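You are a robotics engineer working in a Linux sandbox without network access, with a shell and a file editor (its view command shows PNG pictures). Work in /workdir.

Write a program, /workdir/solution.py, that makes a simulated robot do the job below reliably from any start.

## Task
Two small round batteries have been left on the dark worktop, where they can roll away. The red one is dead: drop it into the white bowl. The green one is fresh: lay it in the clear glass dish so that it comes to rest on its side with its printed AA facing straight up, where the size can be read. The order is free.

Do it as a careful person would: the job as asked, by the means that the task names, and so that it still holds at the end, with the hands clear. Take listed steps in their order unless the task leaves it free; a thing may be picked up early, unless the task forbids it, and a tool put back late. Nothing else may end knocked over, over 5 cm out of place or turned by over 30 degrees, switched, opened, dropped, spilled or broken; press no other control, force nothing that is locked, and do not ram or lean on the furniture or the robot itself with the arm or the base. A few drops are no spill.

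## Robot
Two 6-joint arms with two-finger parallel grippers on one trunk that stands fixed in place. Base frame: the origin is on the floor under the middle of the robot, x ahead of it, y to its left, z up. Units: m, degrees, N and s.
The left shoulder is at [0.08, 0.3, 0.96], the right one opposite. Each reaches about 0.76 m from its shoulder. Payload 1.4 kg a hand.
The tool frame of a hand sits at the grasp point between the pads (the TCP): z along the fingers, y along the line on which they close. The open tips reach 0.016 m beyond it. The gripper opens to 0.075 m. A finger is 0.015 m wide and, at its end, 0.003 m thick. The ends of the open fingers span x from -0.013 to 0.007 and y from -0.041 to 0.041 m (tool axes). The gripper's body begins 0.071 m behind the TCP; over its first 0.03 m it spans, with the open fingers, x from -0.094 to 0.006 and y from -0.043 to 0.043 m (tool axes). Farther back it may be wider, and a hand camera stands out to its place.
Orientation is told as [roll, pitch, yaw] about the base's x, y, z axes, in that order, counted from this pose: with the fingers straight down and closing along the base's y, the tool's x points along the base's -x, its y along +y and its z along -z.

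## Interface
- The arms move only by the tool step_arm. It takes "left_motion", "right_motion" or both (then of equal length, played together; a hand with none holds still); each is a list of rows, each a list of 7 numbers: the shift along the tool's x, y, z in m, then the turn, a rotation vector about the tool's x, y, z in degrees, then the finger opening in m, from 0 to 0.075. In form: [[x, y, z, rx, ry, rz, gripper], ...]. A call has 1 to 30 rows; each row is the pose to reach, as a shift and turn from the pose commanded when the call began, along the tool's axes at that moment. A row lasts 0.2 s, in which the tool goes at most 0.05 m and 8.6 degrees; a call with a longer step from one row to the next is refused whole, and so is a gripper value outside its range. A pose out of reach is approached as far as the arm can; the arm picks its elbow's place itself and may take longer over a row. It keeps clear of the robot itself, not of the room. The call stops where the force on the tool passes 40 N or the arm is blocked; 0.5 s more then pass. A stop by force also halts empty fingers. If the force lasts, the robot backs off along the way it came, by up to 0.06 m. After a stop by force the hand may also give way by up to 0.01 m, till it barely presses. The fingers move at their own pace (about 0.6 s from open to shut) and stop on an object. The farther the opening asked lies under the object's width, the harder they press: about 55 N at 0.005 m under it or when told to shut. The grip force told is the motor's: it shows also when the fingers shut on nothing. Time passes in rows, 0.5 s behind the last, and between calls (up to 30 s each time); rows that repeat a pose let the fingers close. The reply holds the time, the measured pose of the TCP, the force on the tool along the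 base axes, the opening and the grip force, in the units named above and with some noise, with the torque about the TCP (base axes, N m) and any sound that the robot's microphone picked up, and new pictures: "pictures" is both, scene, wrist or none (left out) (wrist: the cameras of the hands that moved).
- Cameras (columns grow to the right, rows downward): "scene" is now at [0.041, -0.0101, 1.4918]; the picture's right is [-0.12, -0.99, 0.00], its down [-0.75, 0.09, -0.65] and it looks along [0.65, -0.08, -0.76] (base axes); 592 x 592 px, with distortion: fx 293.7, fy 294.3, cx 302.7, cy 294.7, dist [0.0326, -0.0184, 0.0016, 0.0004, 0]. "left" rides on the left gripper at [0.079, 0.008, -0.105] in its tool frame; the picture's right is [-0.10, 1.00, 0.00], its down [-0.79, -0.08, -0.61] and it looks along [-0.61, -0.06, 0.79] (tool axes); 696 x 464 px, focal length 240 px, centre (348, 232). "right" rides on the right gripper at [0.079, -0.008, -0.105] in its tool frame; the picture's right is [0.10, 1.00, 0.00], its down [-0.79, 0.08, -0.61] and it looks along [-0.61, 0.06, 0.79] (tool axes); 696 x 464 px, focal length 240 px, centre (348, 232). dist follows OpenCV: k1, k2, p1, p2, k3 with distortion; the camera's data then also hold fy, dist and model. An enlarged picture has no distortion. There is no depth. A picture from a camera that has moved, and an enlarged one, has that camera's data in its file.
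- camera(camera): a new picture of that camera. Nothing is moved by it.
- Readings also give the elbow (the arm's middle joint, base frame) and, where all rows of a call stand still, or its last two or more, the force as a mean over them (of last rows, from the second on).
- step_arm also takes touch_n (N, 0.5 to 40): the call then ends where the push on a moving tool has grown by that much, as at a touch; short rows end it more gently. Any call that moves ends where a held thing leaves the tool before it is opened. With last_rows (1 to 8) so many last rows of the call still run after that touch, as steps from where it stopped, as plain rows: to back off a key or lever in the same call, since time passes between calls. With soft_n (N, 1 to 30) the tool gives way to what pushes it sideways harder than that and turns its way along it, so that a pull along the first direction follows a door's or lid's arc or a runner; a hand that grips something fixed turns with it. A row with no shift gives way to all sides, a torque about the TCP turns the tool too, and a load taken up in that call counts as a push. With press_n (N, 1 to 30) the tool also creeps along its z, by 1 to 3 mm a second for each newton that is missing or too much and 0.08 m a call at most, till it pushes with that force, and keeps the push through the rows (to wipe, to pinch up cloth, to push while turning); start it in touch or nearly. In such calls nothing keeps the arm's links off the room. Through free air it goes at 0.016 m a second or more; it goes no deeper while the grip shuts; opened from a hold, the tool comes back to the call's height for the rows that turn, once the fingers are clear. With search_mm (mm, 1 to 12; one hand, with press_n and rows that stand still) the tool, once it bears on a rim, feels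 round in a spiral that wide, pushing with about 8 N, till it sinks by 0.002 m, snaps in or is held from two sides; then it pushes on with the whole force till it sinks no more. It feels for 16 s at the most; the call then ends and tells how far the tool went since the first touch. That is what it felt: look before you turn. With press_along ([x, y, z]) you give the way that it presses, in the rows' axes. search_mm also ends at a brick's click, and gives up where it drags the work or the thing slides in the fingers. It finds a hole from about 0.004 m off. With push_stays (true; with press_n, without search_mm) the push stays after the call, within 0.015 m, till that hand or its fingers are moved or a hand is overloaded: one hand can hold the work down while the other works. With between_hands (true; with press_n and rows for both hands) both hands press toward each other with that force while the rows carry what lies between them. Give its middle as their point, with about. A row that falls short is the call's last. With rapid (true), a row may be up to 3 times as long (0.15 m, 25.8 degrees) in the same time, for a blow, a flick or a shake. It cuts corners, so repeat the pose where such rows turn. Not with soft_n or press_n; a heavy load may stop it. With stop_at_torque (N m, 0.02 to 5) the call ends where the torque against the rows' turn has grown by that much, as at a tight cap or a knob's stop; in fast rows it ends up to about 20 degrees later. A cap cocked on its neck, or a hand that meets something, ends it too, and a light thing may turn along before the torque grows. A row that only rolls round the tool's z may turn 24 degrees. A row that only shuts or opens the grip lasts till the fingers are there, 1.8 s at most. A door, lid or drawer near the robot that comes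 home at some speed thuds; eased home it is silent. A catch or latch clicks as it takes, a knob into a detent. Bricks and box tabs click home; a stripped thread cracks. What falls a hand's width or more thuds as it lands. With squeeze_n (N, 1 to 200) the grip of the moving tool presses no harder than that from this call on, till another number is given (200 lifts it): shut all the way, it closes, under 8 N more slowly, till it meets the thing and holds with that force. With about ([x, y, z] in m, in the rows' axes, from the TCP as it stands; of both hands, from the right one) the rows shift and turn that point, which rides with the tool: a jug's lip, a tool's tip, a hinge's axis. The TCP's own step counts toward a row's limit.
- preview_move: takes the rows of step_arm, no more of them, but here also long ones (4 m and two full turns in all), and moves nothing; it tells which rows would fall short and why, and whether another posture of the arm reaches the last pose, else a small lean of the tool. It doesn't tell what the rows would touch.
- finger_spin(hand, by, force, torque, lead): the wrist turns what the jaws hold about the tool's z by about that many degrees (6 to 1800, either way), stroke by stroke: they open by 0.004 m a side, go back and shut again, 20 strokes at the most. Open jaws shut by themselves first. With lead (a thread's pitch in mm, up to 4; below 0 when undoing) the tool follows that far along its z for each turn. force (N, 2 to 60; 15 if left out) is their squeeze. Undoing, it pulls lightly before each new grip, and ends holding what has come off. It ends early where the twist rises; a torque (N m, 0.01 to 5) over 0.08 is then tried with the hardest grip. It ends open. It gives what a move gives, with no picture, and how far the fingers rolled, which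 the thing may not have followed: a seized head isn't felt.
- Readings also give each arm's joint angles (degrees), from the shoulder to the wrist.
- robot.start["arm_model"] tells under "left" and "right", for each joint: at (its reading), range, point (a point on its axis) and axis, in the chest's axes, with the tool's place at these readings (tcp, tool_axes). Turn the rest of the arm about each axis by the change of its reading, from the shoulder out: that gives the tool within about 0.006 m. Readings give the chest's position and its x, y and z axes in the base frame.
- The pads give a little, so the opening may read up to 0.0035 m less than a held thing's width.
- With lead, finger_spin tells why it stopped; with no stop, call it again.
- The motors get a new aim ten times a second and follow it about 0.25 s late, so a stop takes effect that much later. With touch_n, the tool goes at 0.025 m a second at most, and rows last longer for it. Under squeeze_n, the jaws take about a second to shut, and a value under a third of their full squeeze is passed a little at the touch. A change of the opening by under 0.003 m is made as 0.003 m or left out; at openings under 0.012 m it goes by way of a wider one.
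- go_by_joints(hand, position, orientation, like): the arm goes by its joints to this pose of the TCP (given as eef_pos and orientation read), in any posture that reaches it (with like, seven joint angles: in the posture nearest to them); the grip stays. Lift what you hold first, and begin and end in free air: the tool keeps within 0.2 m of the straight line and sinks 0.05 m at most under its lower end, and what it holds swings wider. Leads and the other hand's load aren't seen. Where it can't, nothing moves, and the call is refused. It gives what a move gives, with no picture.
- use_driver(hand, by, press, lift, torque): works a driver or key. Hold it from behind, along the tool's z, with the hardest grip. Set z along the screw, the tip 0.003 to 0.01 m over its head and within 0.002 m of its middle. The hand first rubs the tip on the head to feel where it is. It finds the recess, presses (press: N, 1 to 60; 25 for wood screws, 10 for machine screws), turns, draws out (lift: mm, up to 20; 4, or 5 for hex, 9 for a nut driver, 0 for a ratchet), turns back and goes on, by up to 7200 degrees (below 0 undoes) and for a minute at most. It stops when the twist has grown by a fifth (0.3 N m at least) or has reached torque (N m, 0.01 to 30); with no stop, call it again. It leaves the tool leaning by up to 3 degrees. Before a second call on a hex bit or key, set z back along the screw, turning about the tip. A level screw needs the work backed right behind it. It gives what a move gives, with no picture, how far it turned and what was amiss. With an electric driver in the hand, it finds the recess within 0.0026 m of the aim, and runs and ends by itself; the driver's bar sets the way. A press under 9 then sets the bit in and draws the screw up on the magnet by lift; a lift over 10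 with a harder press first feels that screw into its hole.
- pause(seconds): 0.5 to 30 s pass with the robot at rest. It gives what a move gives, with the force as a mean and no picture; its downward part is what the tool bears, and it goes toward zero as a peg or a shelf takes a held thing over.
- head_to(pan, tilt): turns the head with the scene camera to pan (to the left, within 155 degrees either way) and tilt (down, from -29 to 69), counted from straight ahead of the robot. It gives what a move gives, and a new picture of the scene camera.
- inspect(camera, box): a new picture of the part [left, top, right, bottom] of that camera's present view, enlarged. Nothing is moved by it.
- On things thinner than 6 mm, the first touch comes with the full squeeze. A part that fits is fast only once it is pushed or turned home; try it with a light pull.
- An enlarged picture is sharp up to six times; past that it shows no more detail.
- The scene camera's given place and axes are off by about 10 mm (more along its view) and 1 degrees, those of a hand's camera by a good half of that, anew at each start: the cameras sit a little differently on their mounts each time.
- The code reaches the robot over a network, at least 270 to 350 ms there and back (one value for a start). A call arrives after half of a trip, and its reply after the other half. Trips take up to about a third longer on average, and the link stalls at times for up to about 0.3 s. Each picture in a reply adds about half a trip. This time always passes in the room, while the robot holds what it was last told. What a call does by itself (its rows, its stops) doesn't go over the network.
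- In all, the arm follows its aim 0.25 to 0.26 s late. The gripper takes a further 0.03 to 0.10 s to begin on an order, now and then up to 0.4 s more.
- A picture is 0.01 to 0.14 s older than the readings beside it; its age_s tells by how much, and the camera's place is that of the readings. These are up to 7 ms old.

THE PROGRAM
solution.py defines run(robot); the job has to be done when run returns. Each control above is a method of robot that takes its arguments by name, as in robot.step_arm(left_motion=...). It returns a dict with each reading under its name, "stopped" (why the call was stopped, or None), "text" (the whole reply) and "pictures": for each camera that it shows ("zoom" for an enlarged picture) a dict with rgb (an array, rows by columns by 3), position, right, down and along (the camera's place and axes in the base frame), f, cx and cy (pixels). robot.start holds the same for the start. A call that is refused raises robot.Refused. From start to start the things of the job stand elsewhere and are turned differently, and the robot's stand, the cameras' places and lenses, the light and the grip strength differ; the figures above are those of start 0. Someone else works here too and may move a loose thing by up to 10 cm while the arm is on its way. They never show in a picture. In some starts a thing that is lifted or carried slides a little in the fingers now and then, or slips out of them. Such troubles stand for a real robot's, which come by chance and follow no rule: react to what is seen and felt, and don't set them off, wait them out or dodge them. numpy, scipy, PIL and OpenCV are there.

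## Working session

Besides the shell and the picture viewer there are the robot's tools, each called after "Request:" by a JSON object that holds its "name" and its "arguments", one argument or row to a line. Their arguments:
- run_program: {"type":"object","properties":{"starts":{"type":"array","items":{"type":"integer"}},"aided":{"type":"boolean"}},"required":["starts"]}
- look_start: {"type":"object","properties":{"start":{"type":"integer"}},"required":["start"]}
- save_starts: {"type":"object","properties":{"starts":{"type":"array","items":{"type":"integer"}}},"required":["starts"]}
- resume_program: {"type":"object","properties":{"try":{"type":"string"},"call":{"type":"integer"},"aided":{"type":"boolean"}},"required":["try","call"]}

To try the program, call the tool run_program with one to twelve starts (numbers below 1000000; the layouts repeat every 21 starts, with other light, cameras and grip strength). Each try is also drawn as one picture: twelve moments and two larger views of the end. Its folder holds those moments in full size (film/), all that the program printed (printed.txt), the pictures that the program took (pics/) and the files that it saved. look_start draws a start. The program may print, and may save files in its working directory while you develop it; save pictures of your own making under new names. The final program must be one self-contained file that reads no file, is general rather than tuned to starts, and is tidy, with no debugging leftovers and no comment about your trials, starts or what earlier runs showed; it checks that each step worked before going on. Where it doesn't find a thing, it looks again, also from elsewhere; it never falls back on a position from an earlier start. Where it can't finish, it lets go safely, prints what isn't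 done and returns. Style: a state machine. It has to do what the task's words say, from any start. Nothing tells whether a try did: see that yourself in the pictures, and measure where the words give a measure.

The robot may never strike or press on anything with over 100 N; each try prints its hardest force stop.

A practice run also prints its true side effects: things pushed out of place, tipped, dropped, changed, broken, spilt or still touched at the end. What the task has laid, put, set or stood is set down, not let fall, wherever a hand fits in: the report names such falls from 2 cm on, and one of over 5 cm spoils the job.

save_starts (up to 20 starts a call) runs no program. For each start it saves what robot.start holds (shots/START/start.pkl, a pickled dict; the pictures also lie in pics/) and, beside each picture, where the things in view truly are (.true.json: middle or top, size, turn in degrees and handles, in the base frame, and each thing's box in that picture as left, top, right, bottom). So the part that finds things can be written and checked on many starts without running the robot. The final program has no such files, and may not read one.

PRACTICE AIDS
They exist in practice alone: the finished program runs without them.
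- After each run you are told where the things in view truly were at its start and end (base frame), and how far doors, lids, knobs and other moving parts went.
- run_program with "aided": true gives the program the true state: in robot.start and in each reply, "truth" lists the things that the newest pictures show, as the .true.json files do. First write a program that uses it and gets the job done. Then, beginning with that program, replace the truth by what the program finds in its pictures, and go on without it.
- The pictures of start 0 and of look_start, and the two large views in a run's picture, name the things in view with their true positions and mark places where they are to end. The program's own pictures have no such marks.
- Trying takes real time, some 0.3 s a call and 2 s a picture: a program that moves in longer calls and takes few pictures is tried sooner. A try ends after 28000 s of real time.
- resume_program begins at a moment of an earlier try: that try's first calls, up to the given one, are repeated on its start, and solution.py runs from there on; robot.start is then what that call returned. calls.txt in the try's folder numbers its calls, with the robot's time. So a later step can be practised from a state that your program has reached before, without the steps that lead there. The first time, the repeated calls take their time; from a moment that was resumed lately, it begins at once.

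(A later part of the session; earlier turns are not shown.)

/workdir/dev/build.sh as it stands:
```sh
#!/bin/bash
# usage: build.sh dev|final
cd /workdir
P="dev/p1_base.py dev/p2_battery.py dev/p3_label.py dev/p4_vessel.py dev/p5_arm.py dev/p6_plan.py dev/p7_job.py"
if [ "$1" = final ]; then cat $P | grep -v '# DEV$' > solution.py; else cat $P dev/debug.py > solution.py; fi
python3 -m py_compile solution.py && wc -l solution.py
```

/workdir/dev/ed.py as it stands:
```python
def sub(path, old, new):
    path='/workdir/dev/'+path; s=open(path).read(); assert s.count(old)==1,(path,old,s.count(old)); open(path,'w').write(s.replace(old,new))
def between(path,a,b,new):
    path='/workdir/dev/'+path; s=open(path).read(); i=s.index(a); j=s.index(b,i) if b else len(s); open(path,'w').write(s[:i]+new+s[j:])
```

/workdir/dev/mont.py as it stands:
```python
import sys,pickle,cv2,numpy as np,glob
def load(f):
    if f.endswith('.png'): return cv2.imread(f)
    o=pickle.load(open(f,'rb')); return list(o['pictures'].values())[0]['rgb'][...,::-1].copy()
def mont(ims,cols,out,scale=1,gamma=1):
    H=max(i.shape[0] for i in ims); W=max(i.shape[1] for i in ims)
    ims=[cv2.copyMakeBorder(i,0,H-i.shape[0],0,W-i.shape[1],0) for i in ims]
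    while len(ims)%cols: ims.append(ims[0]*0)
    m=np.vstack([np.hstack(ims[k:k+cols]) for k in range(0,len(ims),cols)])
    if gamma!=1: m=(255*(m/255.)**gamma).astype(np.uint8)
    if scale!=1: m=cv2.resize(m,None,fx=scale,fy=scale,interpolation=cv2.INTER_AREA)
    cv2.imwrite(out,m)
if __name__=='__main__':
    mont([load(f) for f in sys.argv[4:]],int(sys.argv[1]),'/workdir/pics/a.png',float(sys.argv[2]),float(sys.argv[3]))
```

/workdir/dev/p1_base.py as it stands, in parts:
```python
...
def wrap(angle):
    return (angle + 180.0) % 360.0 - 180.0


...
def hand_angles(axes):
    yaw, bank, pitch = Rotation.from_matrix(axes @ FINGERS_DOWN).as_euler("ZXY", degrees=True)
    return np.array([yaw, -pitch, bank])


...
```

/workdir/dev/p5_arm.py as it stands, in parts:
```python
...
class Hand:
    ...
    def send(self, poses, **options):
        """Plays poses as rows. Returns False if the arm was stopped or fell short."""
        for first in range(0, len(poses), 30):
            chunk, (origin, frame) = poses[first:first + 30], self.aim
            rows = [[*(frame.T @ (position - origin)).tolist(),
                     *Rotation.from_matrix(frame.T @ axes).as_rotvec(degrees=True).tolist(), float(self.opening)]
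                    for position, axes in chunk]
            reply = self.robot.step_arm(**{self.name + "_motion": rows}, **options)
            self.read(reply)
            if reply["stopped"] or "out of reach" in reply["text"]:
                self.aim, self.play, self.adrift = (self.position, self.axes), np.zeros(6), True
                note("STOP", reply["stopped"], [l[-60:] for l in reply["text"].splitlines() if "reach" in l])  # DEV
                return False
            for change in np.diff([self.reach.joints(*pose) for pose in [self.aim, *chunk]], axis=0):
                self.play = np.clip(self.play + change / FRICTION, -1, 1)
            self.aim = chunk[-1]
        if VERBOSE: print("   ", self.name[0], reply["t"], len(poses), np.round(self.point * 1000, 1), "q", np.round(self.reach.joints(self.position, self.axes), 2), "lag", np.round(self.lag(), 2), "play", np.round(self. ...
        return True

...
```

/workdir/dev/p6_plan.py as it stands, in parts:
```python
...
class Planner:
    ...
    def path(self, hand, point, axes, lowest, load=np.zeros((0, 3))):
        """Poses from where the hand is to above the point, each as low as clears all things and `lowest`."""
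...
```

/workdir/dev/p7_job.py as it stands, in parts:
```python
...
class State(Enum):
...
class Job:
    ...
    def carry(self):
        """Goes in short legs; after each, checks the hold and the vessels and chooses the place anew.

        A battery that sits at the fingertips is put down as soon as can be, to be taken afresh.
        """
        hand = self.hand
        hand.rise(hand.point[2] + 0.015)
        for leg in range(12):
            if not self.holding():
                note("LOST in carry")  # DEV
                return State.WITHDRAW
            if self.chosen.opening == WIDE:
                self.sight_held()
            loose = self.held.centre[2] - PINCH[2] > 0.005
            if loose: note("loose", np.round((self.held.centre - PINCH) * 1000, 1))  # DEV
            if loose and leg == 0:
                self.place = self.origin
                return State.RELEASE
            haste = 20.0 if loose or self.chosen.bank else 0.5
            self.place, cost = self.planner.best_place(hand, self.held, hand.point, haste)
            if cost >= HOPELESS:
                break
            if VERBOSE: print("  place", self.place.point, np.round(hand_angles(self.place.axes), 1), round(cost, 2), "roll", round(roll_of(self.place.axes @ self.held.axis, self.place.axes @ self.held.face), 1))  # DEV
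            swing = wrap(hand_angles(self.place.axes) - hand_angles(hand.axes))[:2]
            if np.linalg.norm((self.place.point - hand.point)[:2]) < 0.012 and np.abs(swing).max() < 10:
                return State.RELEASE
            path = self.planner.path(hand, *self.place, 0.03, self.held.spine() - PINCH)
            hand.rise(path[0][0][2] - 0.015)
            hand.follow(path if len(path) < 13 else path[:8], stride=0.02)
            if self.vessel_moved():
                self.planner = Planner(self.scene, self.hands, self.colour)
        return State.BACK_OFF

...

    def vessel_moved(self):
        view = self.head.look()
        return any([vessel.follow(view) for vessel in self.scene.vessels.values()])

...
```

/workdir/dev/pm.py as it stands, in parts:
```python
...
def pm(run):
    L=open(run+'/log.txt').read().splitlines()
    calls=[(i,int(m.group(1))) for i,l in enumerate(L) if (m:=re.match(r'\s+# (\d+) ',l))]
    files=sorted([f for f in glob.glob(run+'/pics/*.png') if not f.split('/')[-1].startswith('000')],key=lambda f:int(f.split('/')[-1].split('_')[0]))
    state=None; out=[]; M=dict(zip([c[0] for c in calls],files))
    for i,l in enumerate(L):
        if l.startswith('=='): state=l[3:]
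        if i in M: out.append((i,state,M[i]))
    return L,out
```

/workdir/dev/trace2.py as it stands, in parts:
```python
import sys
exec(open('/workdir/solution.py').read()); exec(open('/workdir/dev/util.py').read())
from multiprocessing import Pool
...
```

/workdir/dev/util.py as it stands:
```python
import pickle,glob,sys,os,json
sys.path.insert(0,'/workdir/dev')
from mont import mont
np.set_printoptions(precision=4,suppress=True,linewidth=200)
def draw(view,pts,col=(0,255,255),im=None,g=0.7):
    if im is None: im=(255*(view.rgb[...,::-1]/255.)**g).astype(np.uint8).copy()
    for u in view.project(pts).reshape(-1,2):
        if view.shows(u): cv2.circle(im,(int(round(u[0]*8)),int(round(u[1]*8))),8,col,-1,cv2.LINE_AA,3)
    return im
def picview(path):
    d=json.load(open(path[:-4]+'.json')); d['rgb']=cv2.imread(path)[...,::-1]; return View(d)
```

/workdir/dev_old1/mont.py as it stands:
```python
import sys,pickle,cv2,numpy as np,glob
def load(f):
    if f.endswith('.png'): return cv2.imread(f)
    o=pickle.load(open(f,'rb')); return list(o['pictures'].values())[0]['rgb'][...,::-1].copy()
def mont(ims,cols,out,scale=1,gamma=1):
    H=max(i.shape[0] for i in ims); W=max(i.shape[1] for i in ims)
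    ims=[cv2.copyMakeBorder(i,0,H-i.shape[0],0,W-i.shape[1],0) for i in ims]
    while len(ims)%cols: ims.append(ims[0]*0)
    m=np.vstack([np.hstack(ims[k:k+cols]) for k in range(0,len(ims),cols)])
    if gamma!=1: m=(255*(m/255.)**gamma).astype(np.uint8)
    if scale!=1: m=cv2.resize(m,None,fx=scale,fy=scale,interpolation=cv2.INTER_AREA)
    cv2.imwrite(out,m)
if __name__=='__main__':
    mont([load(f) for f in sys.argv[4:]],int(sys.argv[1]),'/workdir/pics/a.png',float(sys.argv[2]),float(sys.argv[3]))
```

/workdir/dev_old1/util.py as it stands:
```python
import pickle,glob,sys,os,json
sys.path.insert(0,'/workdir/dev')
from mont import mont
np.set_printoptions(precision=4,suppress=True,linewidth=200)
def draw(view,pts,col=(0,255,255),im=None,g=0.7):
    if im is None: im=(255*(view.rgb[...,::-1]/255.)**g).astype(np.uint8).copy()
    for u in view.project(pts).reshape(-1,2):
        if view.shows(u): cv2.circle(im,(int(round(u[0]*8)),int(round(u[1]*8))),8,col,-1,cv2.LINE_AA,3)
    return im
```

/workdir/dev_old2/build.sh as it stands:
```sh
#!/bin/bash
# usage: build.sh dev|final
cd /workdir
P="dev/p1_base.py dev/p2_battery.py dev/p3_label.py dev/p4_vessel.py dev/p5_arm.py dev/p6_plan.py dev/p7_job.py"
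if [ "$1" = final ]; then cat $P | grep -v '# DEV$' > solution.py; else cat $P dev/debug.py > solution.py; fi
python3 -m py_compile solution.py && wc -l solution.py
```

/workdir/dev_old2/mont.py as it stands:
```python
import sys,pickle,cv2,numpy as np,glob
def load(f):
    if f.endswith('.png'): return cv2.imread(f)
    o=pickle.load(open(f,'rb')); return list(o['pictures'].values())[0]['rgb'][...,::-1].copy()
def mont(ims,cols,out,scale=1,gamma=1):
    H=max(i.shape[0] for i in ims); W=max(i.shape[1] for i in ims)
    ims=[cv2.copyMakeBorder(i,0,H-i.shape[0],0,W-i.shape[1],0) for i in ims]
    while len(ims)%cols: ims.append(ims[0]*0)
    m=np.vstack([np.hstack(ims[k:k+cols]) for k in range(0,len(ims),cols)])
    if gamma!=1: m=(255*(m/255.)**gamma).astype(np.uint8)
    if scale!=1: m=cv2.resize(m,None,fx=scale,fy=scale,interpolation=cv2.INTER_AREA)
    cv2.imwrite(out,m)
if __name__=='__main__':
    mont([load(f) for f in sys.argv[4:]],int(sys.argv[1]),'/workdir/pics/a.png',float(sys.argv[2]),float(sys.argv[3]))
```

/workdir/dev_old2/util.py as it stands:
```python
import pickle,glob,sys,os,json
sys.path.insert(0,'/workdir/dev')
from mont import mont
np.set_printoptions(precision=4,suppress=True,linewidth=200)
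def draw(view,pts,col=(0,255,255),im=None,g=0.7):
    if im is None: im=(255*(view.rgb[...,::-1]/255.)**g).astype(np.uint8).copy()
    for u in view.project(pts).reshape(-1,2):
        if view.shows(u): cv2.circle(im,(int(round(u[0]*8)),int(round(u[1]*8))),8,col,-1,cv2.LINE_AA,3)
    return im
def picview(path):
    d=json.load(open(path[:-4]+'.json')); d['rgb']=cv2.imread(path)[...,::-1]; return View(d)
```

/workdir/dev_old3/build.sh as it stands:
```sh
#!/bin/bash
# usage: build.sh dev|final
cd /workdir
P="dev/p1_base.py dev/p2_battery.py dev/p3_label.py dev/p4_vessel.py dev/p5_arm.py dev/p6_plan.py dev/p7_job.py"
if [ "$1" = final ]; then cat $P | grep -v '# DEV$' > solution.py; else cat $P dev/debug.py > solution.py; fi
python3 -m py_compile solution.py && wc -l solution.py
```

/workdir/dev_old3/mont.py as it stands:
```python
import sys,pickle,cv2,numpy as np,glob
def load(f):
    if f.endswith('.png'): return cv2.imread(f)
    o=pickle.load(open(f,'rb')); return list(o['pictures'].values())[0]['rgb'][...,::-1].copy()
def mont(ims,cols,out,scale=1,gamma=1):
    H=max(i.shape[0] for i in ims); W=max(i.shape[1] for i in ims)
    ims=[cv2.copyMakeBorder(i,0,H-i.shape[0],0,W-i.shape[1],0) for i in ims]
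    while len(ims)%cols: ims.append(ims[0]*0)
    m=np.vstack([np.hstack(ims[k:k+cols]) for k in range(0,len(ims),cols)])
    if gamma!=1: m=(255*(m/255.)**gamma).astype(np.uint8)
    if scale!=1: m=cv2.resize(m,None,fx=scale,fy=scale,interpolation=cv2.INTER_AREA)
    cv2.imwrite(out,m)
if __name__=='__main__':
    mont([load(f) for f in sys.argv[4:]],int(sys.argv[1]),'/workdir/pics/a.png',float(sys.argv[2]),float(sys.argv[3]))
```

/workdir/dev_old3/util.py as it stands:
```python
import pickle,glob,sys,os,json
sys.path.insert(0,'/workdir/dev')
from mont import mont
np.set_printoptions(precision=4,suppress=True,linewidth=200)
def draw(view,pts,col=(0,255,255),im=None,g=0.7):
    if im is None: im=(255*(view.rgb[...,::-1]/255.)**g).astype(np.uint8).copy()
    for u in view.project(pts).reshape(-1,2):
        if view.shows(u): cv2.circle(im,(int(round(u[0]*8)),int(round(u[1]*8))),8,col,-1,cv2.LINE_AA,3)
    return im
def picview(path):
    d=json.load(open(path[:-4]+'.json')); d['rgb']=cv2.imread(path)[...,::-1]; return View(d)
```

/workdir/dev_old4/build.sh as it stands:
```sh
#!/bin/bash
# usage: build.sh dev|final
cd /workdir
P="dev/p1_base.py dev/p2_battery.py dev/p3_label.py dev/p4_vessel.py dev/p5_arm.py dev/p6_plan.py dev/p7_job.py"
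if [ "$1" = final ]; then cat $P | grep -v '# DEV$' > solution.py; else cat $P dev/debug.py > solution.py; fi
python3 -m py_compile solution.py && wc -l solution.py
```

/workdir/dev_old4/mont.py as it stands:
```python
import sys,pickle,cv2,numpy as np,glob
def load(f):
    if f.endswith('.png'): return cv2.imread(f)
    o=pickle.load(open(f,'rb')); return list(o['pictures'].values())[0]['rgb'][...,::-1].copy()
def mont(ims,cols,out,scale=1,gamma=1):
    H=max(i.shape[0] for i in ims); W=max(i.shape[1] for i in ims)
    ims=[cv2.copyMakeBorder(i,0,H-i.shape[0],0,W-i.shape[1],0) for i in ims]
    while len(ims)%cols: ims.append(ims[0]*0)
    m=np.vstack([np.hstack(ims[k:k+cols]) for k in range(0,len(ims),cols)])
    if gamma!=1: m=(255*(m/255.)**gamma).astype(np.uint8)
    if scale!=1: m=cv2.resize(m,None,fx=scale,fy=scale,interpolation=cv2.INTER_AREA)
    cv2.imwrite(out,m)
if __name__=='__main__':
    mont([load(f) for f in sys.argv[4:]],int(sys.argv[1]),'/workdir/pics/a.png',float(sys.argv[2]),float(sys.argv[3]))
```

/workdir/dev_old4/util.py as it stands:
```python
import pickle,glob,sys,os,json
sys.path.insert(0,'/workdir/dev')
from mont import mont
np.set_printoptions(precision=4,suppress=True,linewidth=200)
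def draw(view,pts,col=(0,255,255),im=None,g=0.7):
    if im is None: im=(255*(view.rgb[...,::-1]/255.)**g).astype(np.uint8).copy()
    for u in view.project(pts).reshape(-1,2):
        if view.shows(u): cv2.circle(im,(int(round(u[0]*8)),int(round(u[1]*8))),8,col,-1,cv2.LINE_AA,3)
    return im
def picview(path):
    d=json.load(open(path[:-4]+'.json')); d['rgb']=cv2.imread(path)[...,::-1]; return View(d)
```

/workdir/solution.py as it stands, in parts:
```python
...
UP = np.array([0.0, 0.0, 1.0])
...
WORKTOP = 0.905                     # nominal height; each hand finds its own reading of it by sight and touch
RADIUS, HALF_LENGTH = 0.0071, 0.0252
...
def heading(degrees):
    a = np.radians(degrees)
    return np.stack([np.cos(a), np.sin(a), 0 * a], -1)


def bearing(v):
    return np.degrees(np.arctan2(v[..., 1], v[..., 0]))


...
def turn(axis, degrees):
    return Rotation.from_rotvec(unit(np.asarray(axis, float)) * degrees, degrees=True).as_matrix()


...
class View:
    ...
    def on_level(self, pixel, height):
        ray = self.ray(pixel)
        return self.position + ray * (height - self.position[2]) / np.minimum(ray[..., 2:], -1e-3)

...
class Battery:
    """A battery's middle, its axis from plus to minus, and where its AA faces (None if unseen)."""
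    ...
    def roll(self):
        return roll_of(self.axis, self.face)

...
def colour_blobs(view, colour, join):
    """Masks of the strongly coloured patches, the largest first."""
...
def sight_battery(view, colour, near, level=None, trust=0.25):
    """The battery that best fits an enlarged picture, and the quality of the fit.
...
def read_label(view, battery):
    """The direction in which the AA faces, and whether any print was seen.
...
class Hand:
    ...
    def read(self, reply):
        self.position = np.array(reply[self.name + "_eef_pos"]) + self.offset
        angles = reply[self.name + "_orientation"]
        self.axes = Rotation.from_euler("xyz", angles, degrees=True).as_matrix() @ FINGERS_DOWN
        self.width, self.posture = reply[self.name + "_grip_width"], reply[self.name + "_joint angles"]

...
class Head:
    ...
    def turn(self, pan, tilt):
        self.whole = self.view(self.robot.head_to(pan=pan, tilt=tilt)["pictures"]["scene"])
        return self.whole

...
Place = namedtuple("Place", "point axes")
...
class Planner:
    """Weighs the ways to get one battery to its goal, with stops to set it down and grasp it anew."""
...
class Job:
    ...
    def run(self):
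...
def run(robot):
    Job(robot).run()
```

```bash
cd /workdir; cat > dev/around.py <<'E'
import sys,glob,os,cv2,numpy as np
sys.path.insert(0,'/workdir/dev')
from mont import mont
def picmap(run):
    calls=[l.split() for l in open(run+'/calls.txt') if l[0].isdigit()]
    files=sorted([f for f in glob.glob(run+'/pics/*.png') if not f.split('/')[-1].startswith('000')],key=lambda f:int(f.split('/')[-1].split('_')[0]))
    pc=[int(c[0]) for c in calls if c[3] in('camera','inspect','head_to')]
    assert len(pc)==len(files),(len(pc),len(files))
    return calls,list(zip(pc,files))
if __name__=='__main__':
    ims=[]
    before,after=int(sys.argv[1]),int(sys.argv[2])
    for a in sys.argv[3:]:
        s,n=a.split(':'); n=int(n); run=sorted(glob.glob('/workdir/runs/*_start'+s))[-1]
        calls,P=picmap(run); P=[p for p in P if 'zoom' in p[1]]
        print(s,' '.join(c[0]+':'+c[3][:4] for c in calls[n-10:n+4]))
        for k,f in [p for p in P if p[0]<n][-before:]+[p for p in P if p[0]>=n][:after]:
            im=cv2.imread(f); h,w=im.shape[:2]; im=cv2.resize(im,None,fx=260/w,fy=260/w,interpolation=cv2.INTER_AREA); im=im[(im.shape[0]-173)//2:][:173]
            im=(255*(im/255.)**0.7).astype(np.uint8); cv2.putText(im,f'{s} #{k}',(3,14),0,0.5,(0,255,255)); ims.append(im)
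    mont(ims,before+after if before+after<7 else 6,'/workdir/pics/a.png')
E
python3 dev/around.py 3 3 606:46 613:78 613:167 613:291 617:43 618:226
```

```text
606 37:insp 38:step 39:step 40:step 41:step 42:step 43:step 44:came 45:step 46:go_b 47:step 48:head 49:insp 50:insp
613 69:step 70:step 71:step 72:step 73:step 74:came 75:step 76:came 77:step 78:go_b 79:step 80:head 81:insp 82:insp
613 158:insp 159:step 160:step 161:step 162:step 163:insp 164:step 165:came 166:step 167:go_b 168:step 169:head 170:insp 171:insp
613 282:step 283:step 284:step 285:step 286:insp 287:step 288:step 289:came 290:step 291:go_b 292:step 293:head 294:insp 295:insp
617 34:insp 35:step 36:step 37:insp 38:step 39:step 40:step 41:step 42:step 43:go_b 44:step 45:head 46:insp 47:insp
618 217:insp 218:step 219:step 220:step 221:step 222:insp 223:step 224:came 225:step 226:go_b 227:step 228:head 229:insp 230:insp
```

View /workdir/pics/a.png

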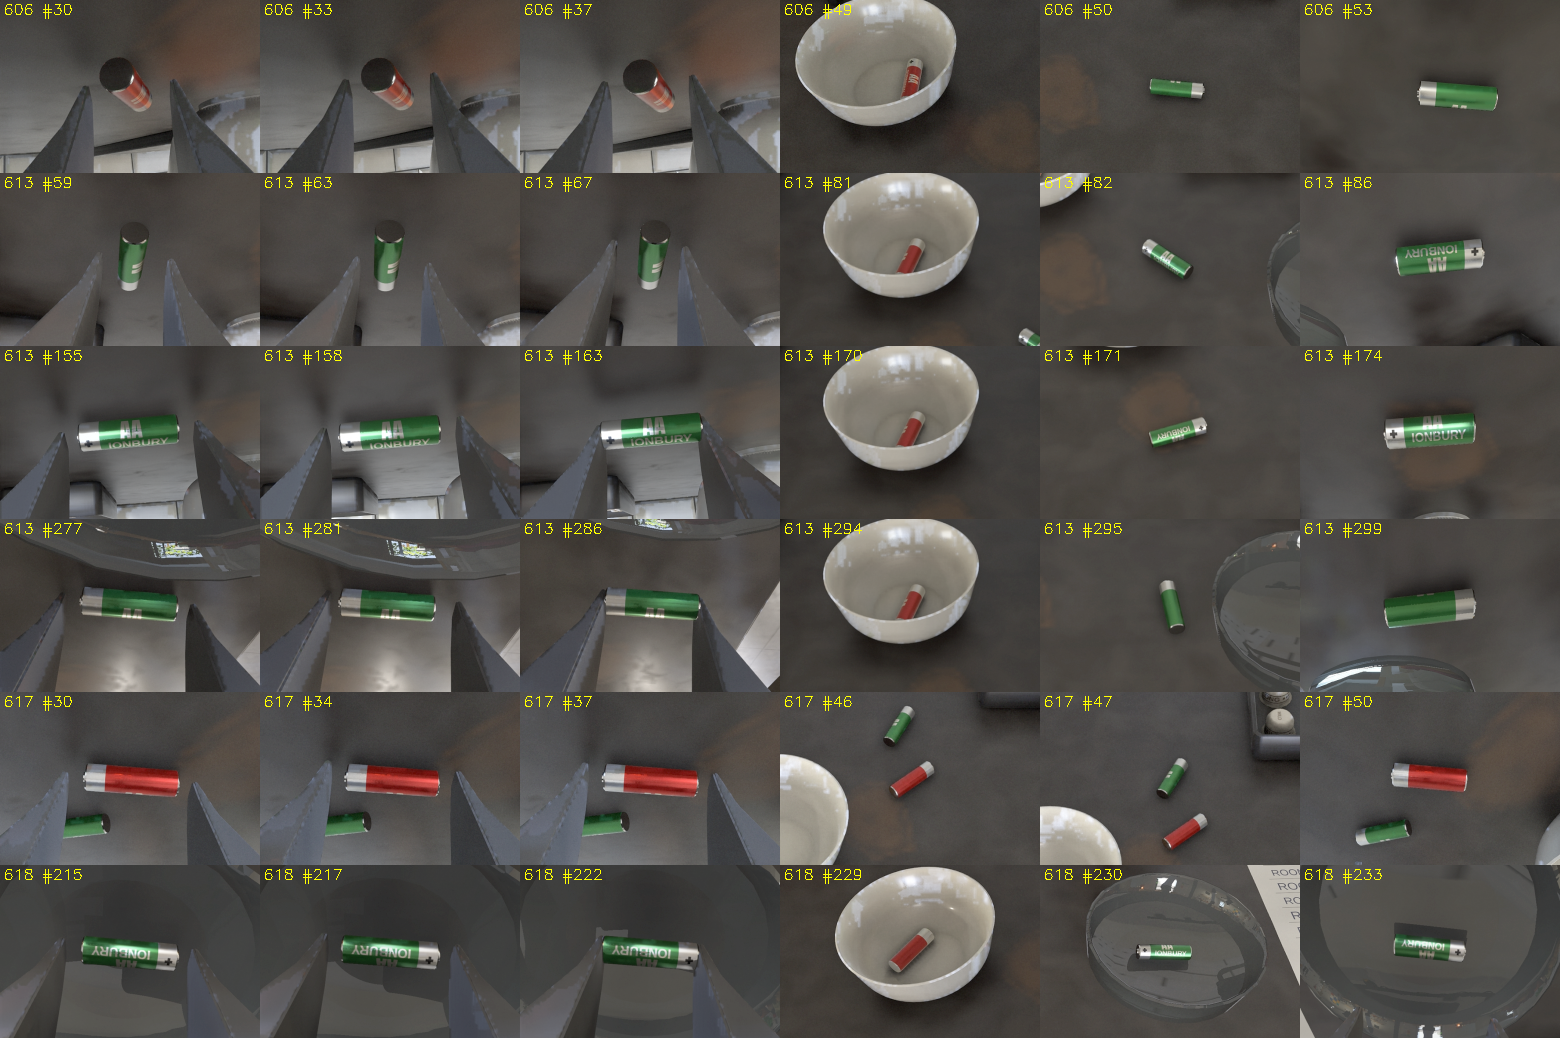

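```bash
cd /workdir; cat > dev/span.py <<'E'
import sys,glob
sys.path.insert(0,'/workdir/dev')
from around import *
ims=[]
for a in sys.argv[1:]:
    s,lo,hi=a.split(':'); run=sorted(glob.glob('/workdir/runs/*_start'+s))[-1]
    calls,P=picmap(run)
    P=[p for p in P if int(lo)<=int(os.path.basename(p[1]).split('_')[0])<=int(hi)]
    print(s,''.join(c[3][0] if c[3]!='step_arm' else '.' for c in calls[P[0][0]-1:P[-1][0]]))
    for k,f in P:
        if 'zoom' not in f: continue
        im=cv2.imread(f); h,w=im.shape[:2]; im=cv2.resize(im,None,fx=195/w,fy=195/w,interpolation=cv2.INTER_AREA); im=im[(im.shape[0]-130)//2:][:130]
        im=(255*(im/255.)**0.7).astype(np.uint8); cv2.putText(im,f'{s} #{k}',(3,14),0,0.45,(0,255,255)); ims.append(im)
mont(ims,8,'/workdir/pics/a.png')
E
python3 dev/span.py 605:141:292 619:56:177
```

```text
605 i.ci.i.i.i.i....i.ci.ci.ci.ci.ci.ci.ci.ci.ci.ci.ci.c..c.i.ci.ci.ci.ci.ci.ci.ci.ci.ci.ci.ci.c..c.i.ci.ci.ci.ci.ci.ci.ci.ci.ci.ci.ci.c...............hii
619 ii..ci...hii..ci.i.i.i.i...i....i.ci.ci..................hii.ci..hii.ci.i.i..i...i...i......c.c...........hii
```

View /workdir/pics/a.png

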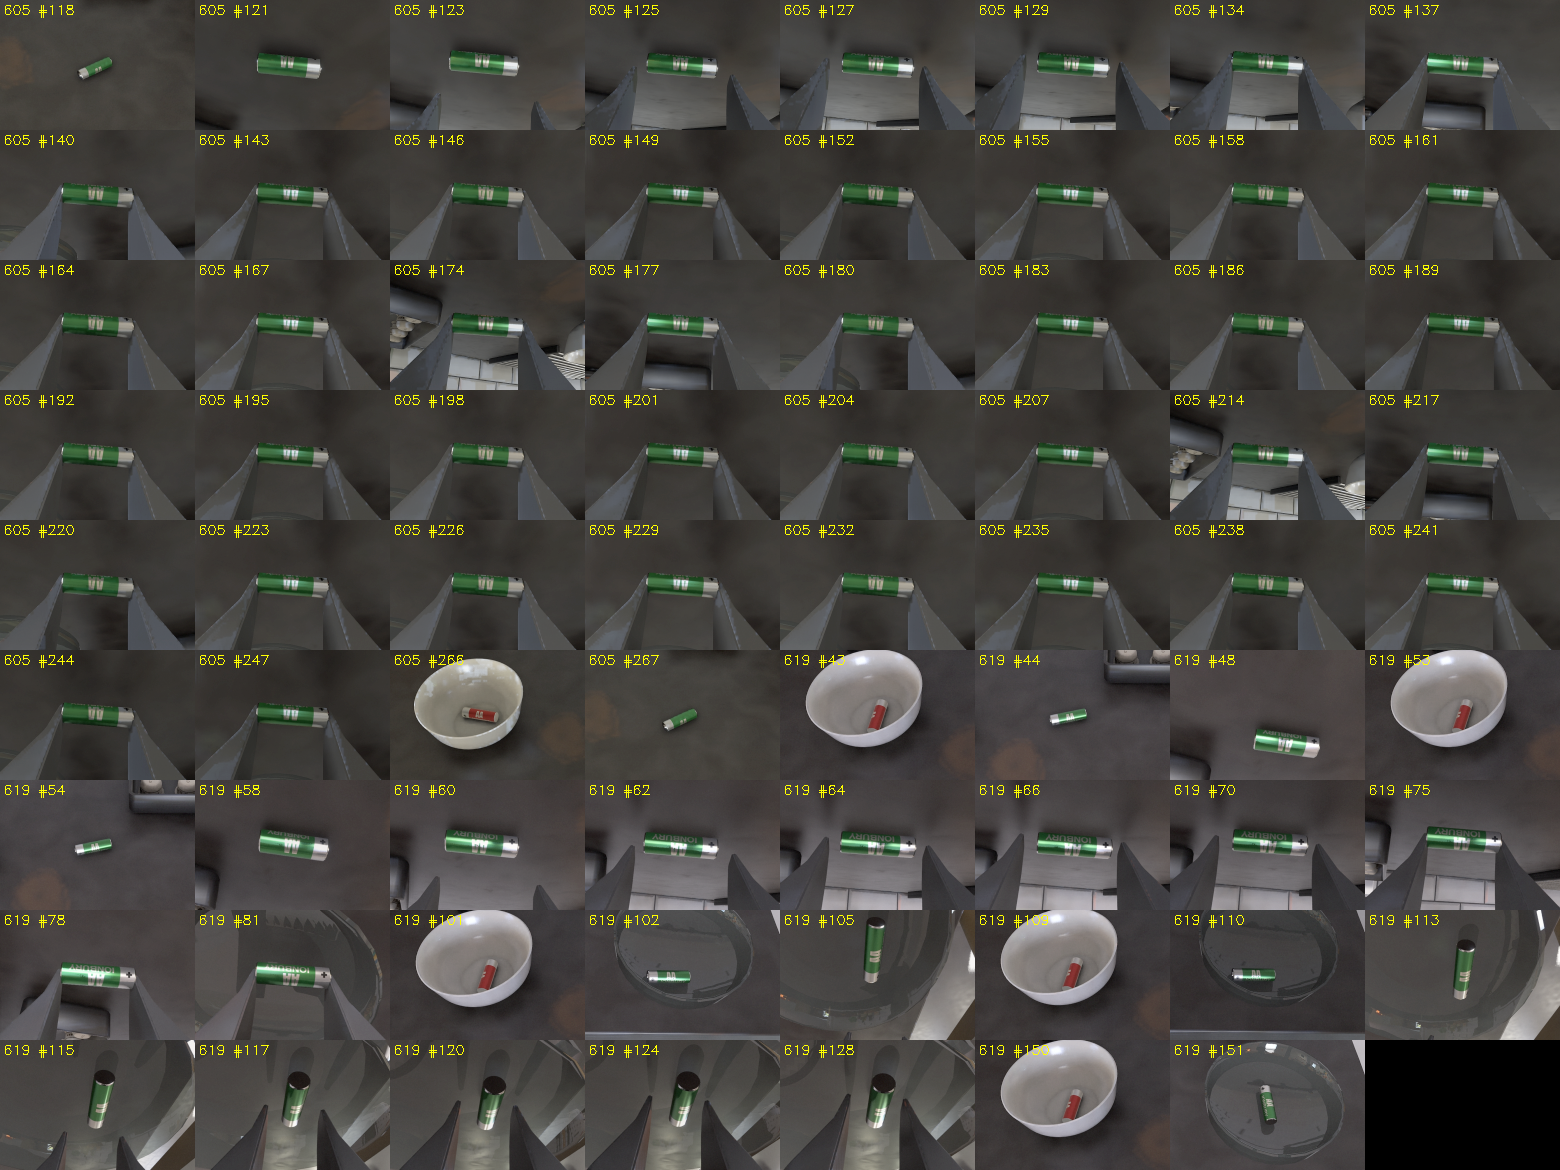

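```bash
cd /workdir; cat > dev/indish.py <<'E'
import sys
exec(open('/workdir/solution.py').read()); exec(open('/workdir/dev/util.py').read())
from multiprocessing import Pool
VERBOSE=False
def one(run):
    out=[]
    files=sorted(glob.glob(run+'/pics/*_zoom.png'),key=lambda f:int(f.split('/')[-1].split('_')[0]))
    last=picview(files[-1]); dish=last.on_level(last.size/2,0.917)
    for f in files:
        v=picview(f)
        if v.position[2]<1.4: continue
        bl=colour_blobs(v,'green',3)
        if not bl: continue
        px=np.argwhere(bl[0]).mean(0)[::-1]
        if np.abs(px-v.size/2).max()>25: continue
        p=v.on_level(px,WORKTOP+RADIUS)
        if np.linalg.norm((p-dish)[:2])>0.06: continue
        b,q=sight_battery(v,'green',Battery(p,heading(0.0)),0.917); b.face,pr=read_label(v,b)
        if abs(b.roll())<45: out.append((run[5:],os.path.basename(f).split('_')[0],round(b.roll(),1),round(bearing(b.axis)),round(q,2),f==files[-1]))
    return out
if __name__=='__main__':
    R=[x for o in Pool(4).imap(one,sys.argv[1:]) for x in o]
    R.sort(key=lambda x:x[2])
    print(' | '.join('%s %s r%.0f y%d q%.2f %s'%(x[0][-3:],x[1],x[2],x[3],x[4],'END'*x[5]) for x in R if not 2<x[2]<9))
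    print(sum(2<x[2]<9 for x in R),'within 2..9')
E
python3 dev/indish.py runs/034_* runs/035_* runs/028_* runs/027_* 2>&1 | tail -5
```

```text
618 233 r-33 y-89 q0.91  | 619 223 r-22 y90 q0.96  | 433 380 r-22 y-91 q0.89  | 618 258 r-21 y-91 q0.91  | 619 177 r-11 y179 q0.95  | 420 128 r-7 y-90 q0.89 END | 426 166 r-7 y91 q0.71 END | 425 521 r-7 y111 q1.00 END | 429 117 r16 y-89 q0.93  | 422 186 r18 y16 q0.86  | 618 162 r23 y-90 q0.88  | 618 198 r25 y-89 q0.82  | 446 525 r29 y31 q0.89  | 446 562 r31 y94 q0.84  | 618 128 r34 y-89 q0.79  | 609 221 r39 y90 q0.93 
42 within 2..9
```

```bash
cd /workdir/dev; python3 - <<'E'
from ed import *
sub('p7_job.py','''        A battery that sits at the fingertips is put down as soon as can be, to be taken afresh.
        """''','''        A battery that sits at the fingertips is put down as soon as can be, to be taken afresh.
        Where the choice of place keeps wavering, the one last reached will do.
        """''')
sub('p7_job.py','''                self.place = self.origin
                return State.RELEASE
            haste =''','''                self.place = self.origin
                return State.RELEASE
            if leg > 4 and self.over_place():
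                return State.RELEASE
            haste =''')
sub('p7_job.py','''            swing = wrap(hand_angles(self.place.axes) - hand_angles(hand.axes))[:2]
            if np.linalg.norm((self.place.point - hand.point)[:2]) < 0.012 and np.abs(swing).max() < 10:
                return State.RELEASE
''','''            if self.over_place():
                return State.RELEASE
''')
sub('p7_job.py','''    def vessel_moved(self):''','''    def over_place(self):
        swing = wrap(hand_angles(self.place.axes) - hand_angles(self.hand.axes))[:2]
        return np.linalg.norm((self.place.point - self.hand.point)[:2]) < 0.012 and np.abs(swing).max() < 10

    def vessel_moved(self):''')
E
cd ..; dev/build.sh dev; sed -n 112,120p runs/034_start605/calls.txt
```

```text
1580 solution.py
112 248.2 s step_arm
113 250.1 s step_arm
114 253.6 s step_arm
115 259.9 s step_arm
116 261.2 s head_to
117 262.4 s inspect
118 263.0 s inspect
119 273.2 s step_arm
120 273.6 s camera
```

Request:
{"name": "resume_program", "arguments": {
  "try": "runs/034_start605",
  "call": 116
}}

```text
start 605: the program ran to its end; ended at 651 s after 121 calls; force stops 0; side effects: none; picture: runs/036_start605/film.png
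truly, at the start (base frame, m): aa battery middle [0.439, 0.028, 0.912], turned 15.0 degrees; glass dish top [0.545, -0.272, 0.91], turned 78.0 degrees; aa battery middle [0.484, -0.034, 0.912], turned -164.0 degrees; bowl top [0.503, 0.21, 0.912], turned -10.0 degrees; white breakfast bowl middle [0.503, 0.21, 0.936], turned -10.0 degrees; glass dish middle [0.545, -0.272, 0.928], turned 78.0 degrees; coffee tally sheet middle [0.56, -0.475, 0.905], its own corners [[0.421, -0.375, 0.905], [0.429, -0.585, 0.905], [0.699, -0.575, 0.905], [0.691, -0.365, 0.906]], 100% lying open; pen middle [0.578, -0.449, 0.909], turned -165.0 degrees; oven temperature dial middle [0.369, 0.63, 0.805], turned to -0.0 degrees (shut 0.0, open 260.0); mild coffee pod middle [0.667, -0.112, 0.922], turned 176.0 degrees; drip grid middle [0.723, -0.275, 0.925], turned -90.0 degrees; red onion middle [0.497, -0.667, 0.963], turned -50.0 degrees; cutlery drawer middle [0.618, -0.015, 0.792], slid to 0.0 (shut 0.0, open 0.44); mild coffee pod middle [0.666, -0.057, 0.922], turned 178.0 degrees; red onion middle [0.464, -0.712, 0.947], turned 155.0 degrees
truly, at the end (base frame, m): aa battery middle [0.569, -0.258, 0.917], turned 89.0 degrees; glass dish top [0.545, -0.272, 0.91], turned 78.0 degrees; aa battery middle [0.51, 0.207, 0.919], turned -102.0 degrees; bowl top [0.503, 0.21, 0.912], turned -10.0 degrees; coffee tally sheet middle [0.56, -0.475, 0.905], its own corners [[0.421, -0.375, 0.905], [0.429, -0.585, 0.905], [0.699, -0.575, 0.905], [0.691, -0.365, 0.906]], 100% lying open; red onion middle [0.497, -0.667, 0.963], turned -50.0 degrees; pen middle [0.578, -0.449, 0.909], turned -165.0 degrees; glass dish middle [0.545, -0.272, 0.928], turned 78.0 degrees; red onion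 middle [0.464, -0.712, 0.947], turned 155.0 degrees; oven temperature dial middle [0.369, 0.63, 0.805], turned to -0.0 degrees (shut 0.0, open 260.0); white breakfast bowl middle [0.503, 0.21, 0.936], turned -10.0 degrees; red onion middle [0.463, -0.759, 0.986], turned -152.0 degrees; yellow onion middle [0.564, -0.669, 0.946], turned -81.0 degrees; red onion middle [0.525, -0.708, 0.938], turned -7.0 degrees; red onion middle [0.526, -0.744, 0.985], turned 141.0 degrees; yellow onion middle [0.442, -0.79, 0.939], turned -176.0 degrees
truly, parts that move: oven temperature dial turns from 0 (shut) to 260 (open) degrees: -0 at the start, -0 to -0 on the way, -0 at the end; cutlery drawer slides from 0 (shut) to 440 (open) mm: 0 at the start, 0 to 0 on the way, 0 at the end; pod chamber lid turns from 0 (shut) to 85 (open) degrees: -0 at the start, -0 to -0 on the way, -0 at the end; small cup key slides from 0 (shut) to 3 (open) mm: -0 at the start, -0 to -0 on the way, -0 at the end; pan drawer slides from 0 (shut) to 440 (open) mm: 0 at the start, 0 to 0 on the way, 0 at the end
calls 118 plans 4 done True True roll 5.6 []
```

```bash
cd /workdir; grep "^==\|grasp (\|NOTE\|  place\|  held" runs/036_start605/log.txt | cut -c1-100
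```

```text
== PREPARE None
== SURVEY None
== PLAN None
  grasp ('Grasp', 'right', 90.0, 38.571, 0.0, 0.068) 0.1 1.93 59
== APPROACH green
== WITHDRAW green
== SURVEY green
== PLAN green
  grasp ('Grasp', 'right', 90.0, 38.571, 0.0, 0.068) 0.1 2.19 56
== APPROACH green
== GRASP green
== CARRY green
  held [ 2.3 -0.1 -1.2] [ 0.005 -1.    -0.003] 55.0
  place [ 0.44  -0.12   0.912] [-60.    2.6   0. ] 2.4 roll 57.5
  held [ 2.3 -0.1 -1.1] [ 0.001 -1.     0.002] 53.9
  place [ 0.44  -0.12   0.912] [-60.    5.1   0. ] 2.36 roll 59.1
  held [ 2.4 -0.1 -1.3] [ 0.014 -1.    -0.005] 54.9
  place [ 0.44  -0.12   0.912] [-60.    2.6   0. ] 2.38 roll 57.5
  held [ 2.4 -0.  -1. ] [ 0.002 -1.     0.001] 51.9
  place [ 0.44  -0.12   0.912] [-60.    5.1   0. ] 2.33 roll 57.0
== RELEASE green
== WITHDRAW green
== SURVEY green
== PLAN green
  grasp ('Grasp', 'right', -90.0, -15.429, 0.0, 0.068) 0.73 1.16 55
== APPROACH green
== GRASP green
== CARRY green
  held [0.8 0.6 2.9] [ 0.002  1.    -0.016] -40.6
  place [ 0.558 -0.266  0.917] [-0.  33.4  0. ] 0.33 roll 7.1
  held [1.2 0.5 2.7] [ 0.002  1.    -0.018] -41.6
  place [ 0.558 -0.266  0.917] [-0. 36.  0.] 0.33 roll 5.6
  held [1.1 0.5 2.6] [-0.004  1.    -0.008] -40.6
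  place [ 0.558 -0.266  0.917] [-0.  33.4  0. ] 0.26 roll 7.2
  held [1.3 0.5 2.2] [-0.007  1.    -0.011] -40.6
  place [ 0.558 -0.266  0.917] [-0.  33.4  0. ] 0.24 roll 7.1
== RELEASE green
== WITHDRAW green
== SURVEY green
== PLAN green
== FINISH green
```

```bash
cd /workdir; cat >> solution.py <<'E'

_bp = Planner.best_place; FLIP = [0]
def best_place(self, hand, held, start, haste=0.5):
    place, cost = _bp(self, hand, held, start, haste)
    if sys._getframe(1).f_code.co_name == 'carry' and place:
        FLIP[0] += 1
        if FLIP[0] % 2 and FLIP[0] < 12: place = Place(place.point, turn(UP, 15) @ place.axes)
    return place, cost
Planner.best_place = best_place
E
```

```text
(no output)
```

Request:
{"name": "resume_program", "arguments": {
  "try": "runs/034_start605",
  "call": 116
}}

```text
start 605: the program ran to its end; ended at 722 s after 213 calls; force stops 0; side effects: none; picture: runs/037_start605/film.png
truly, at the start (base frame, m): aa battery middle [0.439, 0.028, 0.912], turned 15.0 degrees; glass dish top [0.545, -0.272, 0.91], turned 78.0 degrees; aa battery middle [0.484, -0.034, 0.912], turned -164.0 degrees; bowl top [0.503, 0.21, 0.912], turned -10.0 degrees; white breakfast bowl middle [0.503, 0.21, 0.936], turned -10.0 degrees; glass dish middle [0.545, -0.272, 0.928], turned 78.0 degrees; coffee tally sheet middle [0.56, -0.475, 0.905], its own corners [[0.421, -0.375, 0.905], [0.429, -0.585, 0.905], [0.699, -0.575, 0.905], [0.691, -0.365, 0.906]], 100% lying open; pen middle [0.578, -0.449, 0.909], turned -165.0 degrees; oven temperature dial middle [0.369, 0.63, 0.805], turned to -0.0 degrees (shut 0.0, open 260.0); mild coffee pod middle [0.667, -0.112, 0.922], turned 176.0 degrees; drip grid middle [0.723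, -0.275, 0.925], turned -90.0 degrees; red onion middle [0.497, -0.667, 0.963], turned -50.0 degrees; cutlery drawer middle [0.618, -0.015, 0.792], slid to 0.0 (shut 0.0, open 0.44); mild coffee pod middle [0.666, -0.057, 0.922], turned 178.0 degrees; red onion middle [0.464, -0.712, 0.947], turned 155.0 degrees
truly, at the end (base frame, m): aa battery middle [0.543, -0.26, 0.917], turned -90.0 degrees; glass dish top [0.545, -0.271, 0.91], turned 78.0 degrees; aa battery middle [0.51, 0.207, 0.919], turned -102.0 degrees; bowl top [0.503, 0.21, 0.912], turned -10.0 degrees; red onion middle [0.497, -0.667, 0.963], turned -50.0 degrees; coffee tally sheet middle [0.56, -0.475, 0.905], its own corners [[0.421, -0.375, 0.905], [0.429, -0.585, 0.905], [0.699, -0.575, 0.905], [0.691, -0.365, 0.906]], 100% lying open; pen middle [0.578, -0.449, 0.909], turned -165.0 degrees; red onion middle [0.464, -0.712, 0.947], turned 155.0 degrees; oven temperature dial middle [0.369, 0.63, 0.805], turned to -0.0 degrees (shut 0.0, open 260.0); glass dish middle [0.545, -0.271, 0.928], turned 78.0 degrees; white breakfast bowl middle [0.503, 0.21, 0.936], turned -10.0 degrees; yellow onion middle [0.564, -0.669, 0.946], turned -81.0 degrees; red onion middle [0.525, -0.708, 0.938], turned -7.0 degrees; red onion middle [0.526, -0.744, 0.985], turned 141.0 degrees; yellow onion middle [0.442, -0.79, 0.939], turned -176.0 degrees; red onion middle [0.498, -0.759, 0.937], turned -118.0 degrees
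truly, parts that move: oven temperature dial turns from 0 (shut) to 260 (open) degrees: -0 at the start, -0 to -0 on the way, -0 at the end; cutlery drawer slides from 0 (shut) to 440 (open) mm: 0 at the start, 0 to 0 on the way, 0 at the end; pod chamber lid turns from 0 (shut) to 85 (open) degrees: -0 at the start, -0 to -0 on the way, -0 at the end; small cup key slides from 0 (shut) to 3 (open) mm: -0 at the start, -0 to -0 on the way, -0 at the end; pan drawer slides from 0 (shut) to 440 (open) mm: 0 at the start, 0 to 0 on the way, 0 at the end
calls 210 plans 6 done True True roll 4.8 ['FAIL green release 1327']
```

```bash
cd /workdir; grep "^==\|grasp (\|NOTE\|  place" runs/037_start605/log.txt | cut -c1-100; dev/build.sh final; awk 'length>120' solution.py; grep -n "DEV\|VERBOSE\|note(\|report(\|show(\|traceback\|sys\.\|open(" solution.py; cp solution.py /tmp/final_v7.py; diff /tmp/final_v6.py solution.py; python3 - <<'E'
import ast,re
s=open('/workdir/solution.py').read(); t=ast.parse(s)
names=[n.name for n in ast.walk(t) if isinstance(n,(ast.FunctionDef,ast.ClassDef))]+[n.id for n in ast.walk(t) if isinstance(n,ast.Name) and isinstance(n.ctx,ast.Store)]+[n.attr for n in ast.walk(t) if isinstance(n,ast.Attribute) and isinstance(n.ctx,ast.Store)]
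print('used once only:',sorted({n for n in names if len(re.findall(r'\b'+n+r'\b',s))<2}))
E
```

```text
== PREPARE None
== SURVEY None
== PLAN None
  grasp ('Grasp', 'right', 90.0, 38.571, 0.0, 0.068) 0.1 1.93 60
== APPROACH green
== WITHDRAW green
== SURVEY green
== PLAN green
  grasp ('Grasp', 'right', 90.0, 38.571, 0.0, 0.068) 0.1 2.2 55
== APPROACH green
== GRASP green
== CARRY green
  place [ 0.44  -0.12   0.912] [-45.    5.1   0. ] 2.42 roll 58.1
  place [ 0.44  -0.12   0.912] [-60.    5.1   0. ] 2.41 roll 57.0
  place [ 0.44  -0.12   0.912] [-45.    5.1   0. ] 2.39 roll 59.1
  place [ 0.44  -0.12   0.912] [-60.    5.1   0. ] 2.4 roll 57.0
  place [ 0.44  -0.12   0.912] [-45.    5.1   0. ] 2.39 roll 57.0
== RELEASE green
== WITHDRAW green
== SURVEY green
== PLAN green
  grasp ('Grasp', 'right', 90.0, 38.571, 0.0, 0.068) 0.23 1.67 55
== APPROACH green
== GRASP green
== CARRY green
  place [ 0.46  -0.12   0.912] [30.  10.3  0. ] 1.45 roll 31.3
  place [ 0.46  -0.12   0.912] [45.  10.3  0. ] 1.44 roll 31.3
  place [ 0.46  -0.12   0.912] [30.  12.9  0. ] 1.44 roll 32.9
== RELEASE green
== WITHDRAW green
== SURVEY green
== PLAN green
  grasp ('Grasp', 'right', 90.0, 20.571, 0.0, 0.068) 0.0 1.37 55
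== APPROACH green
== GRASP green
== CARRY green
  place [ 0.46  -0.12   0.912] [45.  15.4  0. ] 1.37 roll 31.7
  place [ 0.46  -0.12   0.912] [30.  15.4  0. ] 1.38 roll 31.7
  place [ 0.46  -0.12   0.912] [45.  15.4  0. ] 1.37 roll 31.7
  place [ 0.46  -0.12   0.912] [30.  15.4  0. ] 1.38 roll 31.7
  place [ 0.46  -0.12   0.912] [30.  15.4  0. ] 1.37 roll 31.7
== RELEASE green
NOTE FAIL green release 1327
== WITHDRAW green
== SURVEY green
== PLAN green
  grasp ('Grasp', 'right', 90.0, 43.714, 0.0, 0.068) 0.21 0.38 54
== APPROACH green
== GRASP green
== CARRY green
  place [ 0.538 -0.266  0.917] [-0.  15.4  0. ] 0.25 roll 8.3
  place [ 0.538 -0.266  0.917] [-0.  15.4  0. ] 0.1 roll 7.3
== RELEASE green
== WITHDRAW green
== SURVEY green
== PLAN green
== FINISH green
1507 solution.py
1238a1239
>         Where the choice of place keeps wavering, the one last reached will do.
1250a1252,1253
>             if leg > 4 and self.over_place():
>                 return State.RELEASE
1255,1256c1258
<             swing = wrap(hand_angles(self.place.axes) - hand_angles(hand.axes))[:2]
<             if np.linalg.norm((self.place.point - hand.point)[:2]) < 0.012 and np.abs(swing).max() < 10:
---
>             if self.over_place():
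1334a1337,1340
> 
>     def over_place(self):
>         swing = wrap(hand_angles(self.place.axes) - hand_angles(self.hand.axes))[:2]
>         return np.linalg.norm((self.place.point - self.hand.point)[:2]) < 0.012 and np.abs(swing).max() < 10
used once only: ['approach', 'back_off', 'carry', 'finish', 'prepare', 'release', 'search', 'survey', 'withdraw']
```

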